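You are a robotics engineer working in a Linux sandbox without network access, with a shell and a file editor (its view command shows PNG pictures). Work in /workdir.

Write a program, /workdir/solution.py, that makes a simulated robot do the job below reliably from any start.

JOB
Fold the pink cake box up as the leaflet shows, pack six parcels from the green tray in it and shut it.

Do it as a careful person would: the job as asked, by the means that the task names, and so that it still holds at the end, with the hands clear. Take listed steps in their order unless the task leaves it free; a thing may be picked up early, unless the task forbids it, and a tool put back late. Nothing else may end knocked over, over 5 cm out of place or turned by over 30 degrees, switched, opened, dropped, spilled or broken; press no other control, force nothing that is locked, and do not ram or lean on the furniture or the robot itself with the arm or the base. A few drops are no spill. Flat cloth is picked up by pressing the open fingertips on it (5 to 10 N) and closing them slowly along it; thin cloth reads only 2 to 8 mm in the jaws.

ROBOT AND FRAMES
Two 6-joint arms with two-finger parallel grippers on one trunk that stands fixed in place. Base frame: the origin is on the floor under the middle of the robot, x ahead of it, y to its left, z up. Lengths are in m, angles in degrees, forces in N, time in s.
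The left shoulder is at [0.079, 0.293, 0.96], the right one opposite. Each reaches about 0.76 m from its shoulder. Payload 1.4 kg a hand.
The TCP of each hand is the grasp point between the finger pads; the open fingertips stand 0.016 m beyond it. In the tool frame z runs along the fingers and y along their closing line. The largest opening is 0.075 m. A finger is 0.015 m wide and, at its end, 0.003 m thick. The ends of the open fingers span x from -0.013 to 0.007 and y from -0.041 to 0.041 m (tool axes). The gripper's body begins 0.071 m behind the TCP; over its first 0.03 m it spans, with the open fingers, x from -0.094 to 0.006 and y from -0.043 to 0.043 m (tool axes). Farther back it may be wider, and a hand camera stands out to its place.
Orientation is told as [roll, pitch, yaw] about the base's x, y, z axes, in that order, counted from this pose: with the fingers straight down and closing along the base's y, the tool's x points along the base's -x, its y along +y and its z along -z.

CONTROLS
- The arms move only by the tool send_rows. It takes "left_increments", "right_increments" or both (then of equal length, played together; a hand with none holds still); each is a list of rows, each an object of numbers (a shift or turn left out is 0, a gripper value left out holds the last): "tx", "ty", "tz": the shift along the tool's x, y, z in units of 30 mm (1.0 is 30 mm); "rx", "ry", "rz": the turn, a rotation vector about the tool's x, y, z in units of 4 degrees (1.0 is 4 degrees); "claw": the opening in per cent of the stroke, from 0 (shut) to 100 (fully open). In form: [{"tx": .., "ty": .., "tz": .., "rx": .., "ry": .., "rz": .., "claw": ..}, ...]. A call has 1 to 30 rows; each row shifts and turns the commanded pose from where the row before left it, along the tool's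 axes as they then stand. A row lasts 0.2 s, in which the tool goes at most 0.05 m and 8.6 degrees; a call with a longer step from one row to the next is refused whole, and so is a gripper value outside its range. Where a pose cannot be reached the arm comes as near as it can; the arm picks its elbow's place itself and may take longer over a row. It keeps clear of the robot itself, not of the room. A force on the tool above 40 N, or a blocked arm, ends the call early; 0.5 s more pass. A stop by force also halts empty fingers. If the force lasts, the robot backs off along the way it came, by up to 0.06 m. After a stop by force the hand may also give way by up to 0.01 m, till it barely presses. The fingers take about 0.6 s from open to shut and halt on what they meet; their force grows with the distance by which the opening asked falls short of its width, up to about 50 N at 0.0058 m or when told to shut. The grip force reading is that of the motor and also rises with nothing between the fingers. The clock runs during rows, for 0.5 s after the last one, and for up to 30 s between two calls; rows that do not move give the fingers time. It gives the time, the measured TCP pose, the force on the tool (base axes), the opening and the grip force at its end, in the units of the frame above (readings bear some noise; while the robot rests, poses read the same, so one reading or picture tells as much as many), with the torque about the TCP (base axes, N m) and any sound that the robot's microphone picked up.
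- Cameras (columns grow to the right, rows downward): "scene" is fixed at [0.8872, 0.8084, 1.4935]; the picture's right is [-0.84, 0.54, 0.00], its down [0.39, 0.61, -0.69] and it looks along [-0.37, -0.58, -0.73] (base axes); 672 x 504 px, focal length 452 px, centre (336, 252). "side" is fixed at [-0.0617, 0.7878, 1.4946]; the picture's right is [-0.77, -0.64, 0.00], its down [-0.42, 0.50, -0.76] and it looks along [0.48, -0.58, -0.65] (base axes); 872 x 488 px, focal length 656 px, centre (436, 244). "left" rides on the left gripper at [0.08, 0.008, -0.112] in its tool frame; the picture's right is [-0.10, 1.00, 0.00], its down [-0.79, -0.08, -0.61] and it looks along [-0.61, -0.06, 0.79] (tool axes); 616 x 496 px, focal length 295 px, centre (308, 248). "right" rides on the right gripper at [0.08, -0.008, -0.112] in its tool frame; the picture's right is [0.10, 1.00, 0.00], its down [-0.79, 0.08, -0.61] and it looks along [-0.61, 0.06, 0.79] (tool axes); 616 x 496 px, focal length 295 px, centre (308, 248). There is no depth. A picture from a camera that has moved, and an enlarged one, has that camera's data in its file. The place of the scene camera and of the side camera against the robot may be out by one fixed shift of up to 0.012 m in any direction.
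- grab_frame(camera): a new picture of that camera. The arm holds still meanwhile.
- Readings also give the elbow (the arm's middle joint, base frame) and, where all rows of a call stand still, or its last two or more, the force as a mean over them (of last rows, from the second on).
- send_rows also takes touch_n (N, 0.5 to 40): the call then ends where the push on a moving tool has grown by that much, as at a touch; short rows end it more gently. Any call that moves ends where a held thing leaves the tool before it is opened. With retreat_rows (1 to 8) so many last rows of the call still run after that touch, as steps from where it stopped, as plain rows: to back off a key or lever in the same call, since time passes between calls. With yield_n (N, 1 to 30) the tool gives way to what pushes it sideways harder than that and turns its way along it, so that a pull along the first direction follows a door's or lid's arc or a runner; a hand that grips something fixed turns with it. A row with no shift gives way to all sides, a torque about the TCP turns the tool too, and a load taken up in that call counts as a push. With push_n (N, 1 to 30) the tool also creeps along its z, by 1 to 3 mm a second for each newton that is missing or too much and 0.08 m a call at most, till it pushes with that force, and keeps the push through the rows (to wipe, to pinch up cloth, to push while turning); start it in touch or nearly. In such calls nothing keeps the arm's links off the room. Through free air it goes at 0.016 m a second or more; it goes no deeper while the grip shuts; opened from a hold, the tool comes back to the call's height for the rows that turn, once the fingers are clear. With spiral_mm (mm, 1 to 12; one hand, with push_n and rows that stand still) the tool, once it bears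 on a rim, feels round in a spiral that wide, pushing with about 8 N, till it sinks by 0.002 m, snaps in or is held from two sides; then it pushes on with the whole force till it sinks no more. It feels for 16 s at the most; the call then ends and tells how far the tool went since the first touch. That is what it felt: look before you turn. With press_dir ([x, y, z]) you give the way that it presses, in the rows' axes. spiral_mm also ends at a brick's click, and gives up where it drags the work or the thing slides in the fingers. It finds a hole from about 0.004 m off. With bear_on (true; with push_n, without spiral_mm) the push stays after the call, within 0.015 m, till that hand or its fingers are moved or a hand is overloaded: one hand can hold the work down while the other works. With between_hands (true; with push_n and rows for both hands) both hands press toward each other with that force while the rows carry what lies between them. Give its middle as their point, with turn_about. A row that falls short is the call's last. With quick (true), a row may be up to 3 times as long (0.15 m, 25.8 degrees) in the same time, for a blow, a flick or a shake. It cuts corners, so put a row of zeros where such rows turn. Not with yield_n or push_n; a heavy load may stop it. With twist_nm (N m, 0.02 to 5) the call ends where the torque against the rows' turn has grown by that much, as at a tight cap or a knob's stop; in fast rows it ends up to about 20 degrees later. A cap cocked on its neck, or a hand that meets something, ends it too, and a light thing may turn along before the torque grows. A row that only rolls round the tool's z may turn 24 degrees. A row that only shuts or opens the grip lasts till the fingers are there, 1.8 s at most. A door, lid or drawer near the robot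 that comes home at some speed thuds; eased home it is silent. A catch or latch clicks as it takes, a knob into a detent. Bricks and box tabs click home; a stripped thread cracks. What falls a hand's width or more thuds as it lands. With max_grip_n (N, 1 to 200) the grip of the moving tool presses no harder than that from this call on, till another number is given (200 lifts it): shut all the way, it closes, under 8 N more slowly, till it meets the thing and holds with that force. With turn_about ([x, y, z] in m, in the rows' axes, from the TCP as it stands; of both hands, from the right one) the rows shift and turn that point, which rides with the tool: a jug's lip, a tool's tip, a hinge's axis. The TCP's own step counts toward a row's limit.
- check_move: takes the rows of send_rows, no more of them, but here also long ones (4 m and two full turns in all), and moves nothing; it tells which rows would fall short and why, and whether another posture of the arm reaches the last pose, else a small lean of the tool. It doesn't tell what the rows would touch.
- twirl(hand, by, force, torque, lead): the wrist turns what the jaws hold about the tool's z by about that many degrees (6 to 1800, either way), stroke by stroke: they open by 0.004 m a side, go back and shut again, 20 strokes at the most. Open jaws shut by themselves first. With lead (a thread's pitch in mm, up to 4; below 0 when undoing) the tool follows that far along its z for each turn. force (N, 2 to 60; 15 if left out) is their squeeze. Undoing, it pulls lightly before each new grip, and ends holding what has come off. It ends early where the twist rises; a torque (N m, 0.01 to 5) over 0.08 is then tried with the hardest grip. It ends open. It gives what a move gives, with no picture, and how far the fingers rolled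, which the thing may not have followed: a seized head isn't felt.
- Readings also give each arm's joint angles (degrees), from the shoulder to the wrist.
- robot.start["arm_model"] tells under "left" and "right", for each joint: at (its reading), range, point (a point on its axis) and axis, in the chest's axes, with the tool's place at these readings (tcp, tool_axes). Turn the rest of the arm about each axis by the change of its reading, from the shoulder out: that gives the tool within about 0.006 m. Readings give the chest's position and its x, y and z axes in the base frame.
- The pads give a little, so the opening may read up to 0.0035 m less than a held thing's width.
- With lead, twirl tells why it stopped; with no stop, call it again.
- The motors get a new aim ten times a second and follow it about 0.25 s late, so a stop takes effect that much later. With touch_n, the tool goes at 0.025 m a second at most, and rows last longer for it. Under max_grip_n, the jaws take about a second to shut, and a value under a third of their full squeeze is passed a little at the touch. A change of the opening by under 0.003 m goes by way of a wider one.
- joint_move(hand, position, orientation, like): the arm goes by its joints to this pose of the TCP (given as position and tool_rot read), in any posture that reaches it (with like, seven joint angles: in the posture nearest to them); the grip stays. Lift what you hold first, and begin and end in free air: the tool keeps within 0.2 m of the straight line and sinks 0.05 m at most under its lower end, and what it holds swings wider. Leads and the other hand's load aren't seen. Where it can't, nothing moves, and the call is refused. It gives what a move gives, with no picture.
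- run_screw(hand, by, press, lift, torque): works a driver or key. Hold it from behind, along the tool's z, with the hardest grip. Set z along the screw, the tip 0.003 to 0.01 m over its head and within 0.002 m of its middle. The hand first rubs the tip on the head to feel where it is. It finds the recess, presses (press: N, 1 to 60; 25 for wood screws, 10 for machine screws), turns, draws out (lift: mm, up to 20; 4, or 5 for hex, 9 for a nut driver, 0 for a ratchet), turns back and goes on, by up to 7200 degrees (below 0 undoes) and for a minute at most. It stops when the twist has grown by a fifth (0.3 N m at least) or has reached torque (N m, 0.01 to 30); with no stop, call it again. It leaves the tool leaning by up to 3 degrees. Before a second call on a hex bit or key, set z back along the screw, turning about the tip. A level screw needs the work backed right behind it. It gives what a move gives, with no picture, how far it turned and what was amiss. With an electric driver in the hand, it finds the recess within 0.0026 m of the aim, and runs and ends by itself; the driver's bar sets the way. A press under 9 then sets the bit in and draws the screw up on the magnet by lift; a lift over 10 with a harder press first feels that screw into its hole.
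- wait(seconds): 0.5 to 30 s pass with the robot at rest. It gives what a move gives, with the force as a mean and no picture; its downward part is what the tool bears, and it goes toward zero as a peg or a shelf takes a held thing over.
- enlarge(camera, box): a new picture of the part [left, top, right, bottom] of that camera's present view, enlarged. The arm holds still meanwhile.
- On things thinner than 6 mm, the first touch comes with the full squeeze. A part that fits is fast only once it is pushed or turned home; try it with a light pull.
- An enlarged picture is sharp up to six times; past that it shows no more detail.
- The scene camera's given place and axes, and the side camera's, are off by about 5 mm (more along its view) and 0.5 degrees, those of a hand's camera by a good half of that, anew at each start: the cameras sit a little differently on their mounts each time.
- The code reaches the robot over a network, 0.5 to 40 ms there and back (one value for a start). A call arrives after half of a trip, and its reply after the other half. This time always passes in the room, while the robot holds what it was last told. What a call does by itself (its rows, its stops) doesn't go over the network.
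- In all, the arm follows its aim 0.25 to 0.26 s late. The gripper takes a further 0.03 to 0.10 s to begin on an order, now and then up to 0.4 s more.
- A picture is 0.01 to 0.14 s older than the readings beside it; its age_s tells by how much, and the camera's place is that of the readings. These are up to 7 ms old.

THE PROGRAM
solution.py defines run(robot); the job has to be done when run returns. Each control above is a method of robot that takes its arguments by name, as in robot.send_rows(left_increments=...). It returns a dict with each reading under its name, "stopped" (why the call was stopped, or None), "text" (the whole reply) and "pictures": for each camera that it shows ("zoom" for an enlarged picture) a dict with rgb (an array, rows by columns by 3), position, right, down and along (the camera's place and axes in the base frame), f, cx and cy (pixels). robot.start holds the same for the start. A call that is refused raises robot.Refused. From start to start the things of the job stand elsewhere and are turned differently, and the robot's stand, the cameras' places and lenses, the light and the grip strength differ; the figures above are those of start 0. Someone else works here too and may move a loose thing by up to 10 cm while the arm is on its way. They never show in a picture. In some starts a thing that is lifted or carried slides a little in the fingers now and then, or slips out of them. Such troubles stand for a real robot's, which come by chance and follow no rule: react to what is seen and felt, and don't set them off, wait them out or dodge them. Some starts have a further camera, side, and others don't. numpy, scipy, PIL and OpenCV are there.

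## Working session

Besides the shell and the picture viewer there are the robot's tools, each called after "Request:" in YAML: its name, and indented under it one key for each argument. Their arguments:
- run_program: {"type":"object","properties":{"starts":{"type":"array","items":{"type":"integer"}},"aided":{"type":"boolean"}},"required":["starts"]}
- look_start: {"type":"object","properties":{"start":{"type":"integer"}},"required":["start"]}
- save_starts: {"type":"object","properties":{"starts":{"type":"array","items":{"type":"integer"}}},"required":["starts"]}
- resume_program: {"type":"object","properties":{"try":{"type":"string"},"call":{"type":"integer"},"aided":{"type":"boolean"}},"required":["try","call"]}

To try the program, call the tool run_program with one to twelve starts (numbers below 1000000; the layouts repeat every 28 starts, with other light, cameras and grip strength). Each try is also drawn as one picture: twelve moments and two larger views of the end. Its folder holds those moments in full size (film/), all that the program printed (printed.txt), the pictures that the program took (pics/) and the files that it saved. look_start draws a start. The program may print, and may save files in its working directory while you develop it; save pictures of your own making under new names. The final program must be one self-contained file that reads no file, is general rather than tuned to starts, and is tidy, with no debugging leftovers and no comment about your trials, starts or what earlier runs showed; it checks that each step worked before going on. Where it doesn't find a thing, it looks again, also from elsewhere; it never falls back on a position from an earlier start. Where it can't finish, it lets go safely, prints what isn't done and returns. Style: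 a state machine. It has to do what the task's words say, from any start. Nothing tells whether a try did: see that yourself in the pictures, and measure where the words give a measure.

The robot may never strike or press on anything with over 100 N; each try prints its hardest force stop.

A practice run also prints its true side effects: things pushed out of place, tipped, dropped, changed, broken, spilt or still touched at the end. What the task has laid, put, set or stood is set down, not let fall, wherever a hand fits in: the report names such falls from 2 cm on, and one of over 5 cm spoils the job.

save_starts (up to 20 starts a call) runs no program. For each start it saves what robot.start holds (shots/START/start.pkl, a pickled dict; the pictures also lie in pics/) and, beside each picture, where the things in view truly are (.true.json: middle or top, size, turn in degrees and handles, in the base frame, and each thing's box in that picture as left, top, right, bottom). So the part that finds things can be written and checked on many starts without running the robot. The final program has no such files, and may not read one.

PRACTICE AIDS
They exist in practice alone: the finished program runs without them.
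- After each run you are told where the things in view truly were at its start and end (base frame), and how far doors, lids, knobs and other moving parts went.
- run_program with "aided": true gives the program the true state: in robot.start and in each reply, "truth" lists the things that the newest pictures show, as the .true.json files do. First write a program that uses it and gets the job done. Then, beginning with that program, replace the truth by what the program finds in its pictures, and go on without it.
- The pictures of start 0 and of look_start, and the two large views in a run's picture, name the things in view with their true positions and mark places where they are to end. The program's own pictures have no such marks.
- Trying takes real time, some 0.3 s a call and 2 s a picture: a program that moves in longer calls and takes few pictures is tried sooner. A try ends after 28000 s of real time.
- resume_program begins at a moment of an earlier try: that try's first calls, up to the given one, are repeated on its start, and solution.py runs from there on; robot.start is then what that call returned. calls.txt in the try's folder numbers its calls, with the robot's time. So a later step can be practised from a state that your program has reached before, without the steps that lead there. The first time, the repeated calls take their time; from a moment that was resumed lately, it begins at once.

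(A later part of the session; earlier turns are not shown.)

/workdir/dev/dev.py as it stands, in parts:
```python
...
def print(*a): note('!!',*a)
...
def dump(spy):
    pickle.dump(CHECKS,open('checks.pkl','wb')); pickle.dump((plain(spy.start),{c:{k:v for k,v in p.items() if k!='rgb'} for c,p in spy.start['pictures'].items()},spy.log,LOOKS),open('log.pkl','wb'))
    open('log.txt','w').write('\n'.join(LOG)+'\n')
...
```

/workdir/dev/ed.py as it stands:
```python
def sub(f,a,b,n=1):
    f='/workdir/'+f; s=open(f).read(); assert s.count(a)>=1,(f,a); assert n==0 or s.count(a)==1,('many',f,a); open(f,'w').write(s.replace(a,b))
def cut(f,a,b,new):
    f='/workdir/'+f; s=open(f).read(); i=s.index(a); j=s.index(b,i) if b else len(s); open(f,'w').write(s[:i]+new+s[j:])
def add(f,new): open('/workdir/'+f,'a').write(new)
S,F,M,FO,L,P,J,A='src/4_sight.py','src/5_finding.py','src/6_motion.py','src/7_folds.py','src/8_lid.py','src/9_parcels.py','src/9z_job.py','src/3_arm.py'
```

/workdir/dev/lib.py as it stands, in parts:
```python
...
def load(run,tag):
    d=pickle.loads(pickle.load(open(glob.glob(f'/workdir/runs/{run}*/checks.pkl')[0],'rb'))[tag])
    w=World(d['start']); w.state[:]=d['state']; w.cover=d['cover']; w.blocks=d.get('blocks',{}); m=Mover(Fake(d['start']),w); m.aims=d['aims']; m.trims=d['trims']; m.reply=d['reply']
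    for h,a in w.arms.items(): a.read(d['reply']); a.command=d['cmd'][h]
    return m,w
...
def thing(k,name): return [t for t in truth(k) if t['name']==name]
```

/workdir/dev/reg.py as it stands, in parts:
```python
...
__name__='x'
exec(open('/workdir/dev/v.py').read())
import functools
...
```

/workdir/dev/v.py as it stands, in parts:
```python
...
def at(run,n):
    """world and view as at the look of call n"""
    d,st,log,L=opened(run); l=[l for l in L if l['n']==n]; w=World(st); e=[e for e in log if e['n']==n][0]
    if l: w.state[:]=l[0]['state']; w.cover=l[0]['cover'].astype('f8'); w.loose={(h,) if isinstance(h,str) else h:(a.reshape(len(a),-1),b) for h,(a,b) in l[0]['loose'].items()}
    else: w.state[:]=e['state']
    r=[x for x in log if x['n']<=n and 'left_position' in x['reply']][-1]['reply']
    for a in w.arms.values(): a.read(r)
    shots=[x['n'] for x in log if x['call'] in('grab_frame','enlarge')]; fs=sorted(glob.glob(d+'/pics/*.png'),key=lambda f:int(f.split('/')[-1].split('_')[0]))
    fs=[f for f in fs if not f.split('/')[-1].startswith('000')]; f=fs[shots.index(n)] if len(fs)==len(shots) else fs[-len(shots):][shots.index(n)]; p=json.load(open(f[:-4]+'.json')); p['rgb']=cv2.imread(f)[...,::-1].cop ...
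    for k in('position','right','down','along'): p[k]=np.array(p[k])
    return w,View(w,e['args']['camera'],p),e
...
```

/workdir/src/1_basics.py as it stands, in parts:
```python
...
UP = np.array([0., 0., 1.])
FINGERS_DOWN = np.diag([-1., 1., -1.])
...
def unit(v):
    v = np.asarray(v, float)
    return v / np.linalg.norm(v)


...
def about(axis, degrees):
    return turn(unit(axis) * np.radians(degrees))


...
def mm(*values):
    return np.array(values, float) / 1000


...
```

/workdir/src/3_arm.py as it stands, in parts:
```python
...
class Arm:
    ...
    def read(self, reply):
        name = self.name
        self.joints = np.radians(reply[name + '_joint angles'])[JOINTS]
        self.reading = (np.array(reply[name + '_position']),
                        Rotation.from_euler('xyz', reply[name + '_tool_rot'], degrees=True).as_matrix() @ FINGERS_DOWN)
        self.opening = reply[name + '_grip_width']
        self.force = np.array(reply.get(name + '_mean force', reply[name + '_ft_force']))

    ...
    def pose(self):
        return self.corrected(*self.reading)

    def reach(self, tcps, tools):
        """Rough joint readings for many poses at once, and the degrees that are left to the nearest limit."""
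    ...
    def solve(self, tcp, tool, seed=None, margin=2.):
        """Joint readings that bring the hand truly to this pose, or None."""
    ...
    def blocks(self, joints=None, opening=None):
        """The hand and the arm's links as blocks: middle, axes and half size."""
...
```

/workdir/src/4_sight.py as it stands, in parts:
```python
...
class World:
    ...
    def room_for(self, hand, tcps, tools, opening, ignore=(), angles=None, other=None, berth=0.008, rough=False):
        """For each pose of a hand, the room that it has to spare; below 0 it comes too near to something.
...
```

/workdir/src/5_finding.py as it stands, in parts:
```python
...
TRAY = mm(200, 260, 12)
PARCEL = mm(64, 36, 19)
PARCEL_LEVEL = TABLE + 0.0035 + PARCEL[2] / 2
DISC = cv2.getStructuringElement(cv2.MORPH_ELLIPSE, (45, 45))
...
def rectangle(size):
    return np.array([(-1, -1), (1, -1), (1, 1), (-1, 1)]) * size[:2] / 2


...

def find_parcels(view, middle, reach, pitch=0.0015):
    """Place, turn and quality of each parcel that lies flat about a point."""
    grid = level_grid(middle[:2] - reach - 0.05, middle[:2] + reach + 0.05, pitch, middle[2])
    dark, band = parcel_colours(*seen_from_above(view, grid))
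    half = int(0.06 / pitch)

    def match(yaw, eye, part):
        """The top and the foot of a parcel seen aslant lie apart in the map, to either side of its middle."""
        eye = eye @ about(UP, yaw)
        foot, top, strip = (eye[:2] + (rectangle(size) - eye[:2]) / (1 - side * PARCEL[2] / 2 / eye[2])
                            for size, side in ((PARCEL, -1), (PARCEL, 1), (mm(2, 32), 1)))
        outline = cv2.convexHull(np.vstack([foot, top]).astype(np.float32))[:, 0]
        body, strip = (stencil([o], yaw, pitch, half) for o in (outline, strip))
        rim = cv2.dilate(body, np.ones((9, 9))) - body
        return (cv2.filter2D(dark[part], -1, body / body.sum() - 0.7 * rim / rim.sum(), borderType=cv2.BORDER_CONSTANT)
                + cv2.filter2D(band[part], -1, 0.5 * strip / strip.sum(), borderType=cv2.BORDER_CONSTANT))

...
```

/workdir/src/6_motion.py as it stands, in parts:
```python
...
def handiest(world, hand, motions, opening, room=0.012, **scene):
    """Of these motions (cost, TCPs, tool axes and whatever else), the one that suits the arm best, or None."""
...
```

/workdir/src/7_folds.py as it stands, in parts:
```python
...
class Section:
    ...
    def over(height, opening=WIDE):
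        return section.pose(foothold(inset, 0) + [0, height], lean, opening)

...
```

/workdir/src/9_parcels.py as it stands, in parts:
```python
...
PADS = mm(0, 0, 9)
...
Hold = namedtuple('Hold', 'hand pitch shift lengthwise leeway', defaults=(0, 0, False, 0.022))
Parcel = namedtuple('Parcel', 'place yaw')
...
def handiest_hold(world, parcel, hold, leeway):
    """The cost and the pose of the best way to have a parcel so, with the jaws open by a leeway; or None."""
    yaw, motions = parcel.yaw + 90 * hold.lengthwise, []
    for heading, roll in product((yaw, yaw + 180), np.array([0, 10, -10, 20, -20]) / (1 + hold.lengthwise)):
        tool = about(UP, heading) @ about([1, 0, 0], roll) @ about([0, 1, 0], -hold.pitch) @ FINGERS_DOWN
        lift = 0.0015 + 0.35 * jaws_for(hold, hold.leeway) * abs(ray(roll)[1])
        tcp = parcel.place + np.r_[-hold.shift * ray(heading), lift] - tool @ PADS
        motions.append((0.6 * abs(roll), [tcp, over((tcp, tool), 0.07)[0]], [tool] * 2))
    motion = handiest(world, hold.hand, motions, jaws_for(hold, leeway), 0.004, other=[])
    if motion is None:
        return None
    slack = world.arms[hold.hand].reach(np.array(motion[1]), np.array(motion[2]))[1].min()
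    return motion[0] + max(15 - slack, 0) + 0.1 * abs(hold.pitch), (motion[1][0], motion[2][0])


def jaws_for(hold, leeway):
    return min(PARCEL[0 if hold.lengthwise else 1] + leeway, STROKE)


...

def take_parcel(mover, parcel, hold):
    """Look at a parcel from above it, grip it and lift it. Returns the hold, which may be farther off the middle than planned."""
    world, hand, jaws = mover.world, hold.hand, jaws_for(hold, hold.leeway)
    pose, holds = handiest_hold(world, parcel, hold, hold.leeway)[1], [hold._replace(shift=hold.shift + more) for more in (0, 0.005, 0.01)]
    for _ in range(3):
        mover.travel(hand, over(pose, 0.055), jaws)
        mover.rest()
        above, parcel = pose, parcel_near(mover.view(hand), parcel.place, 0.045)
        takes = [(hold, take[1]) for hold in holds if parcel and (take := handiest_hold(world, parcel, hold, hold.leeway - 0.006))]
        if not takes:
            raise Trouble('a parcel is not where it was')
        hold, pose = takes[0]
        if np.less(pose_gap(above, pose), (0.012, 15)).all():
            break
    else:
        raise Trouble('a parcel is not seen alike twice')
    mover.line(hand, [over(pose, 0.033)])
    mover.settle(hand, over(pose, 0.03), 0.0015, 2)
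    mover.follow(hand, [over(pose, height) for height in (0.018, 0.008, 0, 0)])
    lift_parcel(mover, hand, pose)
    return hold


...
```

```bash
cd /workdir; cat > /tmp/d5.py <<'E'
__name__='x'
exec(open('/workdir/dev/v.py').read())
import functools
opened=functools.lru_cache(1)(opened)
S=open('/workdir/src/5_finding.py').read()
GS=[]
for s in [open('/workdir/bak/src_077b/5_finding.py').read(),S]+[S.replace("((PARCEL, -1), (PARCEL, 1),",f"((PARCEL - {k}, -1), (PARCEL - {k}, 1),") for k in (.002,.003,.0045)]:
    G=dict(globals()); exec(s,G); GS.append(G)
out=[]
for r in sys.argv[2:]:
    d,st,log,L=opened(r); C=pickle.load(open(d+'/checks.pkl','rb'))
    for e in log:
        if e['call']=='grab_frame' and any(x[0]=='take_parcel' for x in e['where']):
            n=e['n']; c=pickle.loads(C[max(k for k in C if k<n)])
            w,v,e=at(r,n); arm=w.arms[e['args']['camera']]; W=[Parcel(*x) for x in c['job']['waiting']]; p=min(W,key=lambda p:np.linalg.norm(p.place-arm.pose[0]))
            res=[min(G['find_parcels'](v,p.place,.045),key=lambda f:np.linalg.norm(f[0]-p.place),default=None) for G in GS]
            T=[t for t in e['reply'].get('truth',[]) if t['name']=='parcel']
            if any(x is None for x in res) or not T: continue
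            T=min(T,key=lambda t:np.linalg.norm(t['centre']-p.place))
            a=p.place-v.place; u=unit(a[:2]); gr=np.degrees(np.arctan2(-a[2],np.linalg.norm(a[:2])))
            out.append((r,arm.name,gr,[[(f[0]-T['centre'])[:2]@u*1e3,*((f[0]-T['centre'])[:2]*1e3),(f[1]-T['yaw']+90)%180-90,f[2]] for f in res]))
pickle.dump(out,open(sys.argv[1],'wb'))
E
(timeout 550 python3 /tmp/d5.py /tmp/o1.pkl 077_start163 077_start140 077_start146 077_start147 077_start149 077_start150 &  timeout 550 python3 /tmp/d5.py /tmp/o2.pkl 077_start151 077_start152 077_start153 077_start155 077_start157 077_start161; wait); python3 - <<'E'
import pickle,numpy as np
np.set_printoptions(suppress=True,precision=2,linewidth=200)
O=pickle.load(open('/tmp/o1.pkl','rb'))+pickle.load(open('/tmp/o2.pkl','rb'))
print('graze',np.mean([o[3] for o in O if o[2]<30],0))
R=[]
for k in {o[:2] for o in O}:
    A=np.array([o[3] for o in O if o[:2]==k and o[2]>30]); 
    if len(A)>2: R+=list(A-A.mean(0))
print('std within start/hand\n',np.std(R,0))
A=np.array([o[3] for o in O if o[2]>30]); print('mean\n',A.mean(0),'\nrms\n',np.sqrt((A**2).mean(0)),'\nmin q',A[...,4].min(0))
E
```

```text
graze [[22.86 21.45 10.61  5.    1.15]
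 [ 9.83  8.62  8.44  0.67  1.23]
 [11.21  9.95  8.77  1.33  1.27]
 [11.87 10.62  8.77  1.67  1.3 ]
 [12.07 10.79  8.94  0.67  1.31]]
std within start/hand
 [[0.85 0.84 0.9  1.75 0.04]
 [0.99 0.89 0.87 2.09 0.04]
 [0.95 0.83 0.89 1.34 0.04]
 [0.95 0.85 0.89 1.09 0.05]
 [0.92 0.84 0.82 1.21 0.04]]
mean
 [[-0.04 -2.45  1.25 -0.07  1.25]
 [-0.51 -2.71  1.18 -0.74  1.21]
 [-0.36 -2.7   1.1  -0.25  1.26]
 [-0.3  -2.77  1.12 -0.21  1.29]
 [-0.38 -2.66  1.12 -0.16  1.3 ]] 
rms
 [[4.58 5.45 3.63 2.39 1.25]
 [4.66 5.54 3.59 2.8  1.22]
 [4.67 5.62 3.47 1.81 1.27]
 [4.69 5.66 3.49 1.5  1.29]
 [4.72 5.67 3.43 1.59 1.31]] 
min q [0.77 0.77 0.79 0.81 0.82]
```

```bash
cd /workdir; python3 - <<'E'
exec(open('/workdir/dev/ed.py').read())
sub(F,"""        foot, top, strip = (eye[:2] + (rectangle(size) - eye[:2]) / (1 - side * PARCEL[2] / 2 / eye[2])
                            for size, side in ((PARCEL, -1), (PARCEL, 1), (mm(2, 32), 1)))""","""        foot, top, strip = (eye[:2] + (rectangle(size) - eye[:2]) / (1 - side * PARCEL[2] / 2 / eye[2])
                            for size, side in ((PARCEL_FACE, -1), (PARCEL_FACE, 1), (PARCEL_BAND, 1)))""")
sub(F,"PARCEL = mm(64, 36, 19)\n","PARCEL, PARCEL_FACE, PARCEL_BAND = mm(64, 36, 19), mm(61, 33), mm(2, 32)\n")
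E
cat > /tmp/d6.py <<'E'
__name__='x'
exec(open('/workdir/dev/v.py').read())
import functools
opened=functools.lru_cache(1)(opened)
G0=dict(globals()); exec(open('/workdir/bak/src_077b/5_finding.py').read(),G0); GS=[G0,globals()]
for r in sys.argv[1:]:
    d,st,log,L=opened(r); k=0
    for e in log:
        if e['call']=='grab_frame' and any(x[0]=='count' for x in e['where']) and k<7:
            k+=1
            n=e['n']; w,v,e=at(r,n)
            T=[np.array(t['centre']) for x in log if abs(x['n']-n)<10 for t in x['reply'].get('truth') or [] if t['name']=='parcel']
            mid=v.place+v.axes[:,2]*(PARCEL_LEVEL-v.place[2])/v.axes[2,2] if hasattr(v,'axes') else None
            s=''
            for G in GS:
                t=time.process_time(); f=G['find_parcels'](v,mid,.2); t=time.process_time()-t
                ok=[min([np.linalg.norm((x[0]-t_)[:2]) for t_ in T]+[1])<.022 for x in f]
                s+=' | true %s false %s %.1fs'%(' '.join('%.2f'%x[2] for x,o in zip(f,ok) if o),' '.join('%.2f'%x[2] for x,o in zip(f,ok) if not o),t)
            print(r[-3:],n,s,flush=True)
E
grep -n "class View" -A22 src/4_sight.py
```

```text
25:class View:
26-    """A picture, and where its camera stood."""
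27-
28-    def __init__(self, world, camera, picture):
29-        self.world, self.arm = world, world.arms.get(camera)
30-        self.rgb, self.f = picture['rgb'], picture['f']
31-        self.centre = np.array([picture['cx'], picture['cy']])
32-        self.given = camera_pose(picture)
33-        self.log = np.log(self.rgb.astype(np.float32) + 25)
34-        self.pinkness = np.clip(self.log[..., 2] - self.log[..., 1], -0.3, 0.08)
35-        self.magenta = self.log @ np.float32([1, -2, 1])
36-        self.locate()
37-        self.hidden = self.behind_robot()
38-
39-    def locate(self):
40-        """Update the camera's true pose, and how it turns and shifts with the state."""
41-        state, slopes = self.world.state, np.zeros((6, STATES))
42-        if self.arm is None:
43-            self.axes, self.place = turn(state[SCENE][:3]) @ self.given[1], self.given[0] + state[SCENE][3:]
44-            slopes[:, SCENE] = np.eye(6)
45-        else:
46-            arm, first = self.arm, ERRORS[self.arm.name].start
47-            place, axes = arm.corrected(*self.given)
```

```bash
cd /workdir; (timeout 560 python3 /tmp/d6.py 077_start163 077_start140 077_start146 077_start147 077_start149 077_start150 > /tmp/o1.txt &  timeout 560 python3 /tmp/d6.py 077_start151 077_start152 077_start153 077_start155 077_start157 077_start161 > /tmp/o2.txt; wait); cat /tmp/o1.txt /tmp/o2.txt
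```

```text
163 492  | true 1.28 1.33 1.28 1.01 false  1.1s | true 1.40 1.37 1.34 1.04 false  0.8s
163 496  | true 1.27 1.23 1.20 0.98 0.88 false  1.0s | true 1.33 1.33 1.27 1.01 0.90 false  1.0s
163 574  | true 1.20 0.89 false  0.6s | true 1.28 0.96 false  0.5s
163 578  | true 1.28 1.33 1.28 false  0.7s | true 1.39 1.37 1.34 false  0.7s
163 582  | true 1.27 1.23 1.18 1.02 false  0.8s | true 1.33 1.34 1.06 1.25 false  0.8s
163 586  | true 1.12 false  0.5s | true 1.17 false  0.4s
163 590  | true 1.26 1.10 false  0.6s | true 1.31 1.16 false  0.6s
140 594  | true 1.37 1.26 1.34 1.27 0.73 false  1.1s | true 1.43 1.33 1.39 1.34 0.73 false  1.0s
140 598  | true 1.31 1.35 false  0.9s | true 1.41 1.39 false  0.9s
140 602  | true  false  0.4s | true  false  0.2s
140 605  | true  false  0.3s | true  false  0.2s
140 609  | true 1.32 1.24 1.02 0.98 1.05 false  1.1s | true 1.39 1.28 1.08 1.01 1.09 false  1.1s
140 612  | true 1.31 1.34 1.36 1.23 false  1.0s | true 1.42 1.40 1.40 1.23 false  1.0s
140 827  | true 1.29 1.31 1.28 1.29 1.18 false  1.1s | true 1.38 1.39 1.35 1.36 1.23 false  1.3s
146 510  | true 1.31 1.29 1.27 0.89 0.87 0.71 false  1.2s | true 1.39 1.33 1.37 0.91 0.91 0.73 false  1.3s
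146 514  | true 1.29 1.14 1.00 false  0.9s | true 1.34 1.20 1.02 false  0.8s
146 612  | true 1.33 1.19 1.14 false  0.8s | true 1.41 1.27 1.20 false  0.8s
146 616  | true 1.29 1.29 1.26 false  0.8s | true 1.36 1.38 1.32 false  0.8s
146 620  | true 1.14 false  0.5s | true 1.20 false  0.4s
146 624  | true 1.21 1.28 false  0.6s | true 1.33 1.28 false  0.6s
146 627  | true 1.35 0.77 false  0.6s | true 1.40 0.80 false  0.5s
147 463  | true 1.24 1.29 1.31 1.30 false  1.0s | true 1.36 1.35 1.38 1.37 false  1.2s
147 467  | true 1.26 1.31 1.32 1.27 1.32 0.99 false  1.3s | true 1.39 1.33 1.39 1.35 1.38 1.00 false  1.3s
147 610  | true 1.19 1.25 1.23 1.25 false  1.0s | true 1.34 1.25 1.33 1.33 false  1.0s
147 614  | true  false  0.5s | true  false  0.4s
147 618  | true 1.28 1.15 1.16 1.12 1.11 false  1.0s | true 1.36 1.16 1.22 1.19 1.23 false  1.0s
147 622  | true 1.01 0.82 false  0.6s | true 1.05 0.85 false  0.5s
147 625  | true 1.29 1.23 1.25 1.11 false  0.9s | true 1.37 1.34 1.33 1.16 false  1.0s
149 495  | true 1.34 1.33 1.30 1.36 0.83 false  1.0s | true 1.39 1.38 1.40 1.39 0.86 false  1.0s
149 499  | true 1.27 1.30 1.13 false  0.8s | true 1.34 1.38 1.17 false  0.7s
149 714  | true 1.29 1.30 1.26 1.26 1.15 false  1.1s | true 1.38 1.35 1.37 1.31 1.21 false  1.2s
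149 718  | true  false  0.4s | true  false  0.2s
149 722  | true  false  0.4s | true  false  0.2s
149 726  | true 1.20 1.20 1.22 1.23 1.27 1.25 false  1.2s | true 1.29 1.30 1.29 1.35 1.29 1.35 false  1.3s
150 604  | true 1.34 1.30 1.35 1.07 0.78 false  1.0s | true 1.40 1.39 1.39 1.12 0.84 false  1.0s
150 608  | true 1.35 1.32 1.36 1.30 1.15 0.86 false  1.1s | true 1.42 1.40 1.38 1.37 1.20 0.84 false  1.2s
150 829  | true 1.25 1.26 1.24 1.07 1.13 false  1.1s | true 1.30 1.35 1.28 1.14 1.22 false  1.1s
150 833  | true  false  0.4s | true  false  0.2s
150 837  | true  false  0.3s | true  false  0.2s
151 532  | true 1.31 1.19 1.21 1.21 1.05 false  1.3s | true 1.38 1.22 1.25 1.32 1.12 false  1.2s
151 536  | true 1.37 1.29 1.15 1.08 false  1.3s | true 1.42 1.36 1.15 1.09 false  1.3s
151 640  | true 1.25 1.08 false  0.7s | true 1.28 1.11 false  0.6s
151 645  | true 1.32 1.19 false  0.7s | true 1.39 1.23 false  0.6s
151 649  | true 1.30 false  0.8s | true 1.38 false  0.8s
151 653  | true 1.19 1.25 false  0.7s | true 1.24 1.30 false  0.6s
151 656  | true 1.12 1.17 1.23 false  0.8s | true 1.21 1.16 1.27 false  0.8s
152 476  | true 1.34 1.29 0.97 0.90 0.72 false  1.1s | true 1.41 1.37 1.00 0.91 false  1.2s
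152 480  | true 1.37 1.37 1.35 1.33 1.35 0.98 false  1.3s | true 1.43 1.38 1.41 1.41 1.41 0.99 false  1.3s
152 580  | true 1.31 false  0.7s | true 1.38 false  0.6s
152 584  | true 1.34 1.02 false  0.7s | true 1.41 1.07 false  0.6s
152 588  | true 1.37 1.37 1.34 false  0.9s | true 1.43 1.41 1.42 false  0.8s
152 592  | true 1.19 1.21 false  0.6s | true 1.25 1.28 false  0.5s
152 595  | true 1.17 1.14 0.98 false  0.8s | true 1.23 1.22 1.03 false  0.7s
153 514  | true 1.24 1.02 0.90 0.78 false  0.9s | true 1.34 1.06 0.89 0.83 false  0.8s
153 518  | true 1.23 1.27 1.24 1.20 0.75 false  1.0s | true 1.31 1.33 1.31 1.26 0.77 false  1.0s
153 522  | true 0.77 false  0.5s | true 0.80 false  0.4s
153 525  | true  false  0.3s | true  false  0.2s
153 529  | true 1.31 1.26 1.27 0.93 0.87 false  1.1s | true 1.40 1.35 1.32 0.99 0.88 false  1.1s
153 532  | true 0.98 0.87 false  0.7s | true 1.00 0.91 false  0.5s
153 743  | true 1.16 1.25 1.26 1.23 1.24 false  1.0s | true 1.25 1.34 1.34 1.30 1.29 false  1.1s
155 587  | true 1.34 1.27 1.19 1.01 false  0.9s | true 1.41 1.32 1.27 0.99 false  1.0s
155 591  | true 1.35 1.33 1.29 1.34 1.37 1.11 false  1.2s | true 1.43 1.42 1.39 1.36 1.37 1.14 false  1.3s
155 810  | true 1.29 1.26 1.26 1.26 1.07 false  1.3s | true 1.34 1.34 1.37 1.35 1.15 false  1.3s
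155 814  | true  false  0.4s | true  false  0.3s
155 818  | true  false  0.3s | true  false  0.3s
155 822  | true 1.20 1.20 1.30 1.21 1.08 1.09 false  1.2s | true 1.33 1.27 1.30 1.29 1.14 1.18 false  1.3s
157 517  | true 1.31 1.36 1.36 1.30 1.32 false  1.1s | true 1.42 1.37 1.42 1.38 1.39 false  1.4s
157 521  | true 1.37 1.32 1.29 1.33 1.33 0.78 false  1.3s | true 1.43 1.40 1.38 1.36 1.39 0.74 false  1.2s
157 735  | true 1.29 1.30 1.30 1.20 1.29 false  1.1s | true 1.39 1.36 1.39 1.28 1.38 false  1.1s
157 739  | true  false  0.4s | true  false  0.2s
157 743  | true  false  0.3s | true  false  0.3s
157 747  | true 1.30 1.13 1.22 1.25 1.21 1.16 false  1.2s | true 1.37 1.23 1.32 1.34 1.30 1.26 false  1.2s
161 572  | true 1.35 1.26 1.32 1.26 1.04 false  1.0s | true 1.43 1.37 1.33 1.34 1.11 false  1.0s
161 576  | true 1.41 1.29 1.36 false  0.7s | true 1.40 1.41 1.37 false  0.7s
161 580  | true  false  0.4s | true  false  0.2s
161 583  | true  false  0.3s | true  false  0.2s
161 587  | true 1.28 1.34 1.25 1.00 0.94 false  1.1s | true 1.37 1.39 1.36 1.06 0.99 false  1.0s
161 791  | true 1.30 1.32 1.15 1.23 1.23 false  1.1s | true 1.38 1.35 1.23 1.33 1.33 false  1.1s
161 795  | true  false  0.4s | true  false  0.3s
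```

```bash
cd /workdir; cat src/3_arm.py; grep -n "def handiest" -B2 -A32 src/6_motion.py
```

```text
# ---------------------------------------------------------------- the arms
FINGERTIP = 0.016
STROKE = 0.075
# How far ahead the end of the forearm, the wrist and the hand's camera must stay of the trunk.
TRUNK_TO_FOREARM, TRUNK_TO_WRIST, TRUNK_TO_CAMERA = 0.187, 0.15, 0.195
LINK = 0.045
JOINTS = [0, 1, 3, 4, 5, 6]
# The errors of an arm: a small turn and shift ahead of each joint, each joint's sag per N m,
# and the turn and shift of the camera on its mount.
ARM_ERRORS = 48
SAG, MOUNT = slice(36, 42), slice(42, 48)
USUAL_SAG = np.radians([0, 0.03, 0.05, 0.5, 0.6, 0])
MOTOR_GIVE = np.radians([0.17, 0.17, 0.14, 3.0, 3.0, 4.5])


def finger_points(side, opening):
    """Corners of a finger in the tool's frame."""
    profile = mm((6, 16, 3), (-7, 16, 3), (6, -14, 8), (-33, -14, 7), (6, -53, 24), (-65, -40, 14),
                 (-94, -48, 22), (-94, -66, 22), (6, -66, 24))
    return np.array([(x, side * (opening / 2 + y), z) for x, z, thick in profile for y in (0, thick)])


def block_points(low, high):
    return mm(*[(x, y, z) for x in (low[0], high[0]) for y in (low[1], high[1]) for z in (low[2], high[2])])


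PALM = block_points((-96, -45, -85), (7, 45, -63))
WRIST = block_points((-92, -30, -190), (-14, 30, -85))
STALK = block_points((-20, -20, -134), (100, 20, -98))


def _outline_points(sections, spacing):
    """Points round a body that is given by its cross-sections: z, least and most x, least and most y."""
    sections, points = np.array(sections, float), []
    for z in np.linspace(sections[0, 0], sections[-1, 0], int(np.ptp(sections[:, 0]) / spacing) + 2):
        x0, x1, y0, y1 = (np.interp(z, sections[:, 0], column) for column in sections.T[1:])
        xs, ys = (np.linspace(a, b, int((b - a) / spacing) + 2) for a, b in ((x0, x1), (y0, y1)))
        points += [(x, y, z) for x in xs for y in ys if x in (x0, x1) or y in (y0, y1) or z == sections[-1, 0]]
    return np.array(points) / 1000


FINGER_SKIN = _outline_points([(-66, -94, 6, 0, 24), (-48, -94, 6, 0, 20), (-40, -65, 6, 0, 17), (-26, -45, 6, 0, 12),
                               (-6, -26, 6, 0, 7), (16, -7, 6, 0, 3)], 9)
BODY_SKIN = np.vstack([_outline_points([(-100, -96, 7, -55, 55), (-64, -96, 7, -55, 55)], 12),
                       _outline_points([(-225, -90, 0, -40, 40), (-100, -90, -5, -35, 35)], 18),
                       _outline_points([(-134, 0, 100, -22, 22), (-96, 0, 100, -22, 22)], 12)])


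def hand_skin(opening):
    """Points all over the hand, and the gap that each should keep from other things."""
    finger = FINGER_SKIN + [0, opening / 2, 0]
    points = np.vstack([finger, finger * [1, -1, 1], BODY_SKIN])
    return points, np.clip(0.12 * (FINGERTIP - points[:, 2]) - 0.001, -0.003, 0.01)


def camera_pose(picture):
    return np.array(picture['position']), nearest_rotation(np.column_stack([picture[k] for k in ('right', 'down', 'along')]))


class Arm:
    """Kinematics of one arm, as its motors read it and as it truly stands."""

    def __init__(self, name, start, errors):
        model, chest = start['arm_model'][name], np.round(start['chest position'], 3)
        self.name, self.errors = name, errors
        self.home = np.radians(model['at'])[JOINTS]
        self.limits = np.radians(model['range'])[JOINTS]
        self.points = np.array(model['point'])[JOINTS] + chest
        self.axes = np.array([unit(a) for a in np.array(model['axis'])[JOINTS]])
        self.tcp = np.array(model['tcp']) + chest
        self.tool = nearest_rotation(np.array(model['tool_axes']).T)
        self.read(start)
        self.command = self.reading
        place, axes = camera_pose(start['pictures'][name])
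        self.camera = (place - self.reading[0]) @ self.reading[1], self.reading[1].T @ axes

    def error_spread(self):
        spread = np.zeros(ARM_ERRORS)
        for i, axis in enumerate(self.axes):
            spread[6 * i:6 * i + 6] = [np.radians(0.3)] * 3 + [0.0008] * 3
        spread[:6] = [np.radians(1.0)] * 3 + [0.003] * 3
        spread[SAG] = np.radians([1e-3, 0.05, 0.15, 0.3, 0.3, 0.1])
        spread[MOUNT] = [np.radians(0.35)] * 3 + [0.004] * 3
        cover = np.diag(spread ** 2)
        for i, axis in enumerate(self.axes):
            cover[6 * i:6 * i + 3, 6 * i:6 * i + 3] += np.outer(axis, axis) * np.radians(1.2 if i < 2 else 2.2) ** 2
        return cover

    def read(self, reply):
        name = self.name
        self.joints = np.radians(reply[name + '_joint angles'])[JOINTS]
        self.reading = (np.array(reply[name + '_position']),
                        Rotation.from_euler('xyz', reply[name + '_tool_rot'], degrees=True).as_matrix() @ FINGERS_DOWN)
        self.opening = reply[name + '_grip_width']
        self.force = np.array(reply.get(name + '_mean force', reply[name + '_ft_force']))

    def chain(self, joints, errors=None):
        """TCP, tool axes, and for each joint its point, its axis and the axes of the link ahead of it."""
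        links, points = np.zeros((6, 3, 3)), np.zeros((6, 3))
        axes, shift = np.eye(3), np.zeros(3)
        for i in range(6):
            links[i], points[i] = axes, axes @ self.points[i] + shift
            if errors is not None:
                points[i] += axes @ errors[6 * i + 3:6 * i + 6]
                axes = axes @ turn(errors[6 * i:6 * i + 3])
            axes = axes @ turn(self.axes[i] * (joints[i] - self.home[i]))
            shift = points[i] - axes @ self.points[i]
        return axes @ self.tcp + shift, axes @ self.tool, points, np.einsum('ijk,ik->ij', links, self.axes), links

    def weight_torques(self, joints):
        tcp, tool, points, axes, _ = self.chain(joints)
        centres = np.array([points[0], (points[1] + points[2]) / 2, (points[2] + points[3]) / 2,
                            points[4], points[5], tcp + tool @ mm(-40, 0, -100)])
        weights = 9.81 * np.array([0, 1.5, 1.0, 0.45, 0.4, 0.7])
        levers = np.array([weights[i:] @ (centres[i:] - points[i]) for i in range(6)])
        return (cross(levers, -UP) * axes).sum(1)

    def true_chain(self, joints):
        return self.chain(joints + (USUAL_SAG + self.errors[SAG]) * self.weight_torques(joints), self.errors)

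    def corrected(self, place, axes):
        """Where a frame on the hand truly is that the motors read at this place."""
        (read_tcp, read_tool), (tcp, tool) = self.chain(self.joints)[:2], self.true_chain(self.joints)[:2]
        change = tool @ read_tool.T
        return tcp + change @ (place - read_tcp), change @ axes

    @property
    def pose(self):
        return self.corrected(*self.reading)

    def reach(self, tcps, tools):
        """Rough joint readings for many poses at once, and the degrees that are left to the nearest limit."""
        (base, shoulder, elbow, wrist, side, roll), (swing, pitch, _, _, yaw, twist) = self.points, self.axes
        crossing = side + yaw * ((roll - side) @ yaw)
        hubs = tcps + tools @ ((crossing - self.tcp) @ self.tool)
        turns = np.zeros(hubs.shape[:-1] + (6,))
        turns[..., 0] = angle_about(swing, crossing - base, hubs - base)
        centres = base + spun(hubs - base, swing, -turns[..., 0])
        ahead, across = (spun(tools @ (v @ self.tool), swing, -turns[..., 0]) for v in (twist, yaw))
        turns[..., 4] = (np.arcsin(np.clip(ahead @ pitch, -1, 1)) - np.arcsin(twist @ pitch)) * np.sign(cross(yaw, twist) @ pitch)
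        bend = angle_about(pitch, spun(twist, yaw, turns[..., 4]), ahead)
        turns[..., 5] = angle_about(twist, yaw, spun(spun(across, pitch, -bend), yaw, -turns[..., 4]))
        span = centres - spun(crossing - wrist, pitch, bend) - shoulder
        upper, lower = elbow - shoulder, wrist - elbow
        cosine = ((span ** 2).sum(-1) - upper @ upper - lower @ lower) / (2 * np.linalg.norm(upper) * np.linalg.norm(lower))
        turns[..., 2] = np.arccos(np.clip(cosine, -1, 1)) - angle_about(pitch, upper, lower)
        turns[..., 1] = angle_about(pitch, upper + spun(lower, pitch, turns[..., 2]), span)
        turns[..., 3] = bend - turns[..., 1] - turns[..., 2]
        offsets = (self.errors[:36].reshape(6, 6)[:, :3] * self.axes).sum(1)
        joints = (self.home + turns - offsets + np.pi) % (2 * np.pi) - np.pi
        room = np.minimum(np.degrees(joints - self.limits[:, 0]) - [0, 0, 20, 0, 0, 0],
                          np.degrees(self.limits[:, 1] - joints) - [0, 0, 8, 0, 0, 0])
        eyes, forearms = tcps + tools @ self.camera[0], base + spun(span + shoulder - base, swing, turns[..., 0])
        spare = np.min([hubs[..., 0] - TRUNK_TO_WRIST,
                        eyes[..., 0] - TRUNK_TO_CAMERA + np.maximum(np.abs(eyes[..., 1]) - 0.2, 0),
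                        forearms[..., 0] - TRUNK_TO_FOREARM + np.maximum(np.abs(forearms[..., 1]) - 0.145, 0)], 0)
        return joints, np.minimum(room.min(-1), 500 * spare)

    def solve(self, tcp, tool, seed=None, margin=2.):
        """Joint readings that bring the hand truly to this pose, or None."""
        low, high = self.limits[:, 0] + np.radians(margin), self.limits[:, 1] - np.radians(margin)
        if seed is None:
            seed = self.reach(tcp, tool)[0]
        joints, last = np.clip(seed, low, high), np.inf
        for _ in range(40):
            place, axes, points, joint_axes, _ = self.true_chain(joints)
            miss = np.r_[tcp - place, 0.2 * turn_vector(tool @ axes.T)]
            size = np.linalg.norm(miss)
            if size < 1e-4:
                return joints
            if abs(last - size) < 2e-5:
                break
            slopes = np.vstack([cross(joint_axes, place - points).T, 0.2 * joint_axes.T])
            step = slopes.T @ np.linalg.solve(slopes @ slopes.T + 5e-5 * np.eye(6), miss)
            joints, last = np.clip(joints + step * min(1, 0.4 / np.abs(step).max()), low, high), size
        return None

    def pushing(self, joints, force, point):
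        """Joint aims with which the soft arm, standing at these angles, pushes so at a point of the tool."""
        tcp, tool, points, axes, _ = self.true_chain(joints)
        aims = joints + (MOTOR_GIVE + USUAL_SAG) * (cross(axes, tcp + tool @ point - points) @ force)
        return np.clip(aims, *(self.limits + [0.01, -0.01]).T)

    def blocks(self, joints=None, opening=None):
        """The hand and the arm's links as blocks: middle, axes and half size."""
        tcp, tool, points = self.true_chain(self.joints if joints is None else joints)[:3]
        half = 500 * (self.opening if opening is None else opening)
        corners = [((-28, -half - 7, -8), (6, half + 7, 16)), ((-55, -half - 14, -33), (6, half + 14, -8)),
                   ((-96, -half - 24, -66), (7, half + 24, -33)), ((-96, -62, -100), (7, 62, -64)),
                   ((-90, -42, -260), (0, 42, -100)), ((0, -22, -134), (100, 22, -96))]
        blocks = [(tcp + tool @ (mm(*low) + mm(*high)) / 2, tool, (mm(*high) - mm(*low)) / 2) for low, high in corners]
        for start, end, radius in zip(points[1:5], points[2:6], (LINK + 0.012, LINK, LINK, LINK)):
            axes = np.linalg.qr(np.column_stack([end - start, UP, [1, 2, 3]]))[0]
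            blocks.append(((start + end) / 2, axes, np.array([np.linalg.norm(end - start) / 2, 0, 0]) + radius))
        return blocks

    def spine(self, joints):
        """Roughly, points along the middle of the links from the elbow on, for many postures at once."""
        turns = joints - self.home + (self.errors[:36].reshape(6, 6)[:, :3] * self.axes).sum(1)
        points = np.repeat(self.points[None], len(joints), 0)
        for i in range(4, -1, -1):
            points[:, i + 1:] = self.points[i] + spun(points[:, i + 1:] - self.points[i], self.axes[i], turns[:, i, None])
        return np.hstack([np.linspace(points[:, i], points[:, i + 1], count, axis=1) for i, count in ((2, 8), (3, 3), (4, 3))])

    def hand_parts(self, opening=None):
        opening = self.opening if opening is None else opening
        return [finger_points(1, opening), finger_points(-1, opening), PALM, WRIST, STALK]

    def bodies(self):
        """The arm as convex point clouds in the room, the hand's parts first."""
        tcp, tool, points = self.true_chain(self.joints)[:3]
        ball = np.vstack([np.eye(3), -np.eye(3), block_points((-600,) * 3, (600,) * 3)])
        links = [np.vstack([points[i] + 0.05 * ball, points[i + 1] + 0.05 * ball]) for i in range(1, 5)]
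        return [tcp + part @ tool.T for part in self.hand_parts()] + links
298-
299-
300:def handiest(world, hand, motions, opening, room=0.012, **scene):
301-    """Of these motions (cost, TCPs, tool axes and whatever else), the one that suits the arm best, or None."""
302-    arm, motions = world.arms[hand], list(motions)
303-    costs, tcps, tools = (np.array(column) for column in list(zip(*motions))[:3])
304-    joints, slack = arm.reach(tcps, tools)
305-    slack = np.where(np.abs(np.diff(joints, axis=1, prepend=joints[:, :1])).max((1, 2)) < 1.5, slack.min(1), -1)
306-    worths = np.minimum(slack, 22) - costs - 1.5 * np.abs(joints[:, 0] - arm.joints).max(1)
307-    order = np.array([k for k in np.argsort(-worths) if slack[k] > 4], int)
308-    best, chosen = -np.inf, None
309-    for batch in np.array_split(order, len(order) // 40 + 1):
310-        if not len(batch) or worths[batch[0]] <= best:
311-            break
312-        spares = world.room_for(hand, np.vstack(tcps[batch]), np.vstack(tools[batch]), opening, rough=True, **scene)
313-        for k, spare in zip(batch, spares.reshape(len(batch), -1).min(1)):
314-            if spare > 0 and worths[k] - 1500 * max(room - spare, 0) > best:
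315-                spare = world.room_for(hand, tcps[k], tools[k], opening, **scene).min()
316-                if spare > 0 and (worth := worths[k] - 1500 * max(room - spare, 0)) > best:
317-                    best, chosen = worth, motions[k]
318-    return chosen
319-
320-
321-def plan_look(world, hand, eye, targets, unlike):
322-    """The handiest pose from which a hand's camera sees the targets past its fingers, unlike the given tool axes."""
323-    arm, motions = world.arms[hand], []
324-    homeward = unit((arm.points[0] - eye) * [1, 1, 0])
325-    for lean, tool in stances(spread=(0, 15, 30, 45)):
326-        novelty = min((min(pose_gap((eye, tool), (eye, other))[1], 60) for other in unlike), default=0)
327-        for shift in (-0.04, 0, 0.04, 0.09, 0.15):
328-            place = eye + shift * homeward
329-            seen = (targets - place) @ (tool @ arm.camera[1])
330-            across, down = np.abs(seen[:, 0]) / np.maximum(seen[:, 2], 0.01), seen[:, 1] / np.maximum(seen[:, 2], 0.01)
331-            share = np.mean((across < 1) & (down > -0.8) & (down < np.minimum(0.02 + 1.1 * across, 0.58)))
332-            motions.append((0.12 * lean + 150 * abs(shift) - 60 * share - 0.3 * novelty, [place - tool @ arm.camera[0]], [tool]))
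```

```bash
cd /workdir; cat > /tmp/d7.py <<'E'
exec(open('/workdir/dev/lib.py').read())
import os
R=[]
for k in sorted(int(x) for x in os.listdir('/workdir/shots')):
    P=thing(k,'parcel')
    if P:
        p=max(P,key=lambda t:np.linalg.norm(np.array(t['centre'][:2])-[.079,-.293])); c=np.array(p['centre'][:2])-[.079,-.293]
        R.append((round(np.linalg.norm(c),3),k,k%28,p['centre'],round((p['yaw']-np.degrees(np.arctan2(c[1],c[0]))+90)%180-90)))
print(len(R)); [print(r) for r in sorted(R)[::-1][:14]]
m,w=load('077_start163',561); w.blocks={'beyond':w.blocks['beyond']}
arm=w.arms['right']; print(np.degrees(arm.limits).T, np.degrees(arm.home))
for pitch in (42,46,48,50,52):
  for lift in (0.0015,0.005):
    s=''
    for skew in (0,8,16):
      best=None
      for x in np.arange(.66,.76,.002):
        tool=about(UP,6+skew)@about([0,1,0],-pitch)@FINGERS_DOWN
        tcp=np.array([x,-.036,.733+lift])-tool@PADS
        j,sl=arm.reach(np.array([tcp,over((tcp,tool),.07)[0]]),np.array([tool]*2))
        if sl.min()>4: best=x,w.room_for('right',tcp[None],tool[None],.075,other=[]).min()*1e3,np.degrees(j[0]).round()
      s+=' | %.3f room %.0f'%best[:2] if best else ' | -'
    print(pitch,lift,s,best and best[2])
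E
timeout 300 python3 /tmp/d7.py
```

```text
28
(np.float64(0.666), 23, 23, [0.697, -0.045, 0.733], 73)
(np.float64(0.57), 8, 8, [0.644, -0.219, 0.733], 63)
(np.float64(0.565), 13, 13, [0.642, -0.245, 0.733], 11)
(np.float64(0.561), 5, 5, [0.586, -0.053, 0.733], -44)
(np.float64(0.53), 9, 9, [0.604, -0.22, 0.733], -17)
(np.float64(0.529), 26, 26, [0.527, -0.012, 0.733], -39)
(np.float64(0.528), 7, 7, [0.53, -0.019, 0.733], 47)
(np.float64(0.527), 19, 19, [0.606, -0.288, 0.733], 34)
(np.float64(0.518), 10, 10, [0.587, -0.191, 0.733], 30)
(np.float64(0.502), 21, 21, [0.551, -0.121, 0.733], 56)
(np.float64(0.5), 12, 12, [0.569, -0.192, 0.733], -62)
(np.float64(0.497), 24, 24, [0.576, -0.283, 0.733], 30)
(np.float64(0.497), 0, 0, [0.543, -0.115, 0.733], -66)
(np.float64(0.496), 17, 17, [0.568, -0.21, 0.733], 42)
[[-148.  -88.    2.  -88.    2. -118.]
 [ 173.  118.  175.   88.  178.  118.]] [-34.08   4.73 104.29  71.1   90.47 -33.48]
42 0.0015  | 0.664 room 3 | 0.670 room 3 | 0.672 room 3 [23. 85. 27. 29. 91.  2.]
42 0.005  | 0.664 room 7 | 0.670 room 7 | 0.672 room 7 [23. 84. 27. 30. 91.  2.]
46 0.0015  | 0.680 room 3 | 0.686 room 3 | 0.688 room 3 [22. 86. 26. 24. 90.  2.]
46 0.005  | 0.680 room 6 | 0.686 room 6 | 0.688 room 6 [22. 86. 27. 25. 90.  2.]
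48 0.0015  | 0.688 room -3 | 0.692 room -3 | 0.694 room -3 [22. 86. 29. 21. 90.  2.]
48 0.005  | 0.688 room 1 | 0.692 room 1 | 0.694 room 1 [22. 85. 29. 21. 90.  2.]
50 0.0015  | 0.694 room -8 | 0.700 room -8 | 0.702 room -8 [21. 87. 27. 19. 90.  1.]
50 0.005  | 0.694 room -4 | 0.700 room -4 | 0.702 room -4 [21. 86. 28. 19. 90.  1.]
52 0.0015  | 0.702 room -13 | 0.706 room -13 | 0.708 room -13 [21. 87. 28. 16. 90.  1.]
52 0.005  | 0.702 room -9 | 0.706 room -9 | 0.708 room -9 [21. 86. 29. 16. 90.  1.]
```

```bash
cd /workdir; python3 - <<'E'
import pickle,glob,numpy as np
for d in sorted(glob.glob('/workdir/runs/07[4567]_start*')):
    try: st,pics,log,L=pickle.load(open(d+'/log.pkl','rb'))
    except Exception as e: continue
    m=min((e['reply'][h+'_joint angles'][3],h,e['n']) for e in log if 'left_position' in e['reply'] for h in ('left','right'))
    if m[0]<36: print(d[-12:],m)
E
```

```text
/074_start57 (18.2, 'left', 376)
/074_start62 (35.6, 'right', 303)
/074_start64 (18.5, 'left', 391)
/074_start67 (29.1, 'left', 315)
/074_start68 (32.4, 'right', 572)
/074_start79 (18.4, 'right', 783)
/074_start82 (23.3, 'right', 224)
075_start100 (34.6, 'right', 304)
075_start101 (33.8, 'left', 389)
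075_start103 (35.6, 'right', 311)
075_start104 (34.0, 'right', 95)
075_start107 (16.9, 'right', 722)
075_start110 (15.8, 'right', 208)
/075_start92 (31.3, 'left', 396)
/075_start97 (30.5, 'right', 524)
076_start112 (35.4, 'right', 733)
076_start116 (31.4, 'left', 400)
076_start120 (30.0, 'right', 498)
076_start136 (30.5, 'left', 466)
077_start146 (35.4, 'left', 394)
077_start147 (34.8, 'left', 365)
077_start150 (32.8, 'left', 473)
077_start153 (28.6, 'right', 601)
077_start163 (26.9, 'right', 536)
```

```bash
cd /workdir; python3 - <<'E'
exec(open('/workdir/dev/ed.py').read())
sub(A,'''    def reach(self, tcps, tools):
        """Rough joint readings for many poses at once, and the degrees that are left to the nearest limit."""''','''    def reach(self, tcps, tools, least_bend=20):
        """Rough joint readings for many poses at once, and the degrees that are left to the nearest limit."""''')
sub(A,"- [0, 0, 20, 0, 0, 0],","- [0, 0, least_bend, 0, 0, 0],")
sub(M,"def handiest(world, hand, motions, opening, room=0.012, **scene):","def handiest(world, hand, motions, opening, room=0.012, least_bend=20, **scene):")
sub(M,"    joints, slack = arm.reach(tcps, tools)\n    slack = np.where","    joints, slack = arm.reach(tcps, tools, least_bend)\n    slack = np.where")
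sub(P,"jaws_for(hold, leeway), 0.004, other=[])\n    if motion is None","jaws_for(hold, leeway), 0.004, 10 if hold.pitch > 42 else 20, other=[])\n    if motion is None")
sub(P,"motions.append((0.6 * abs(roll), [tcp","motions.append((0.6 * abs(roll) * (1 + 2 * hold.lengthwise), [tcp")
E
grep -n "handiest(" src/*.py | grep -v "def " | cut -c1-170; cat build.py | head -50
cat > /tmp/d8.py <<'E'
exec(open('/workdir/dev/lib.py').read())
m,w=load('077_start163',561); w.blocks={'beyond':w.blocks['beyond']}
for x in (.69,.695,.7,.705,.71,.715,.72):
    P=Parcel(np.array([x,-.036,.733]),96); s=''
    for sh in (0,.009,.015,.02):
        h=handiest_hold(w,P,Hold('right',46,sh,True,.012),.012)
        s+=' | -' if not h else ' | sh %.3f roll %.0f elbow %.0f'%(sh,np.degrees(np.arcsin(h[1][1][2,1])),np.degrees(w.arms['right'].solve(*h[1])[2]))
    print(x,s)
E
timeout 200 python3 /tmp/d8.py
```

```text
src/6_motion.py:333:    motion = handiest(world, hand, motions, STROKE, 0.03)
src/7_folds.py:190:        if motion := handiest(world, hand, motions, 0, 0.003, other=other, berth=berth):
src/7_folds.py:241:        if motion := handiest(world, 'left', motions, 0.004, 0, ignore=[ear, PANELS[ear][0]], other=[]):
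src/7_folds.py:552:    motion = handiest(world, 'left', motions, 0, 0)
src/7_folds.py:573:    motion = handiest(world, 'left', motions, CARD, 0, ignore=list(PANELS))
src/8_lid.py:37:        if motions and (motion := handiest(world, 'left', motions, 0.004, 0, ignore=carried_by(['back']), other=[])):
src/8_lid.py:114:    motion = handiest(world, 'left', motions, 0, 0.003, ignore=list(PANELS))
src/8_lid.py:145:    motion = motions and handiest(world, 'right', motions, 0, 0.002, other=other)
src/9_parcels.py:35:    motion = handiest(world, hold.hand, motions, jaws_for(hold, leeway), 0.004, 10 if hold.pitch > 42 else 20, other=[])
src/9_parcels.py:149:        if abs(axes[2, k]) < 0.7 and (take := handiest(world, hand, stray_grips(place, axes, k), jaws, 0.004, other=[])):
src/9_parcels.py:151:            if put := handiest(world, hand, stray_puts(place, axes, grip, spot), PARCEL[k] + 0.02, other=[]):
#!/usr/bin/env python3
"""build.py            pure source
build.py dev [until=state] [most=n] [from=run:call] [extra=file]"""
import sys,glob,pickle,base64,zlib
s=''.join(open(f).read() for f in sorted(glob.glob('/workdir/src/*.py')))
if len(sys.argv)>1:
    o=dict(a.split('=') for a in sys.argv[2:]); res=''
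    if 'from' in o:
        r,n=o['from'].split(':'); d=glob.glob(f'/workdir/runs/{r}*')[0]; print(d)
        res=base64.b64encode(zlib.compress(pickle.load(open(d+'/checks.pkl','rb'))[int(n)])).decode()
    s+=open('/workdir/dev/dev.py').read()+(open(o['extra']).read() if 'extra' in o else '')+f'\nRESUME="{res}"\nUNTIL={o.get("until")!r}\nMOST_SETBACKS={o.get("most",6)}\n'
compile(s,'s','exec'); open('/workdir/solution.py','w').write(s)Traceback (most recent call last):
  File "/tmp/d8.py", line 7, in <module>
    s+=' | -' if not h else ' | sh %.3f roll %.0f elbow %.0f'%(sh,np.degrees(np.arcsin(h[1][1][2,1])),np.degrees(w.arms['right'].solve(*h[1])[2]))
                                                                                                                 ~~~~~~~~~~~~~~~~~~~~~~~~~~~~^^^
TypeError: 'NoneType' object is not subscriptable
```

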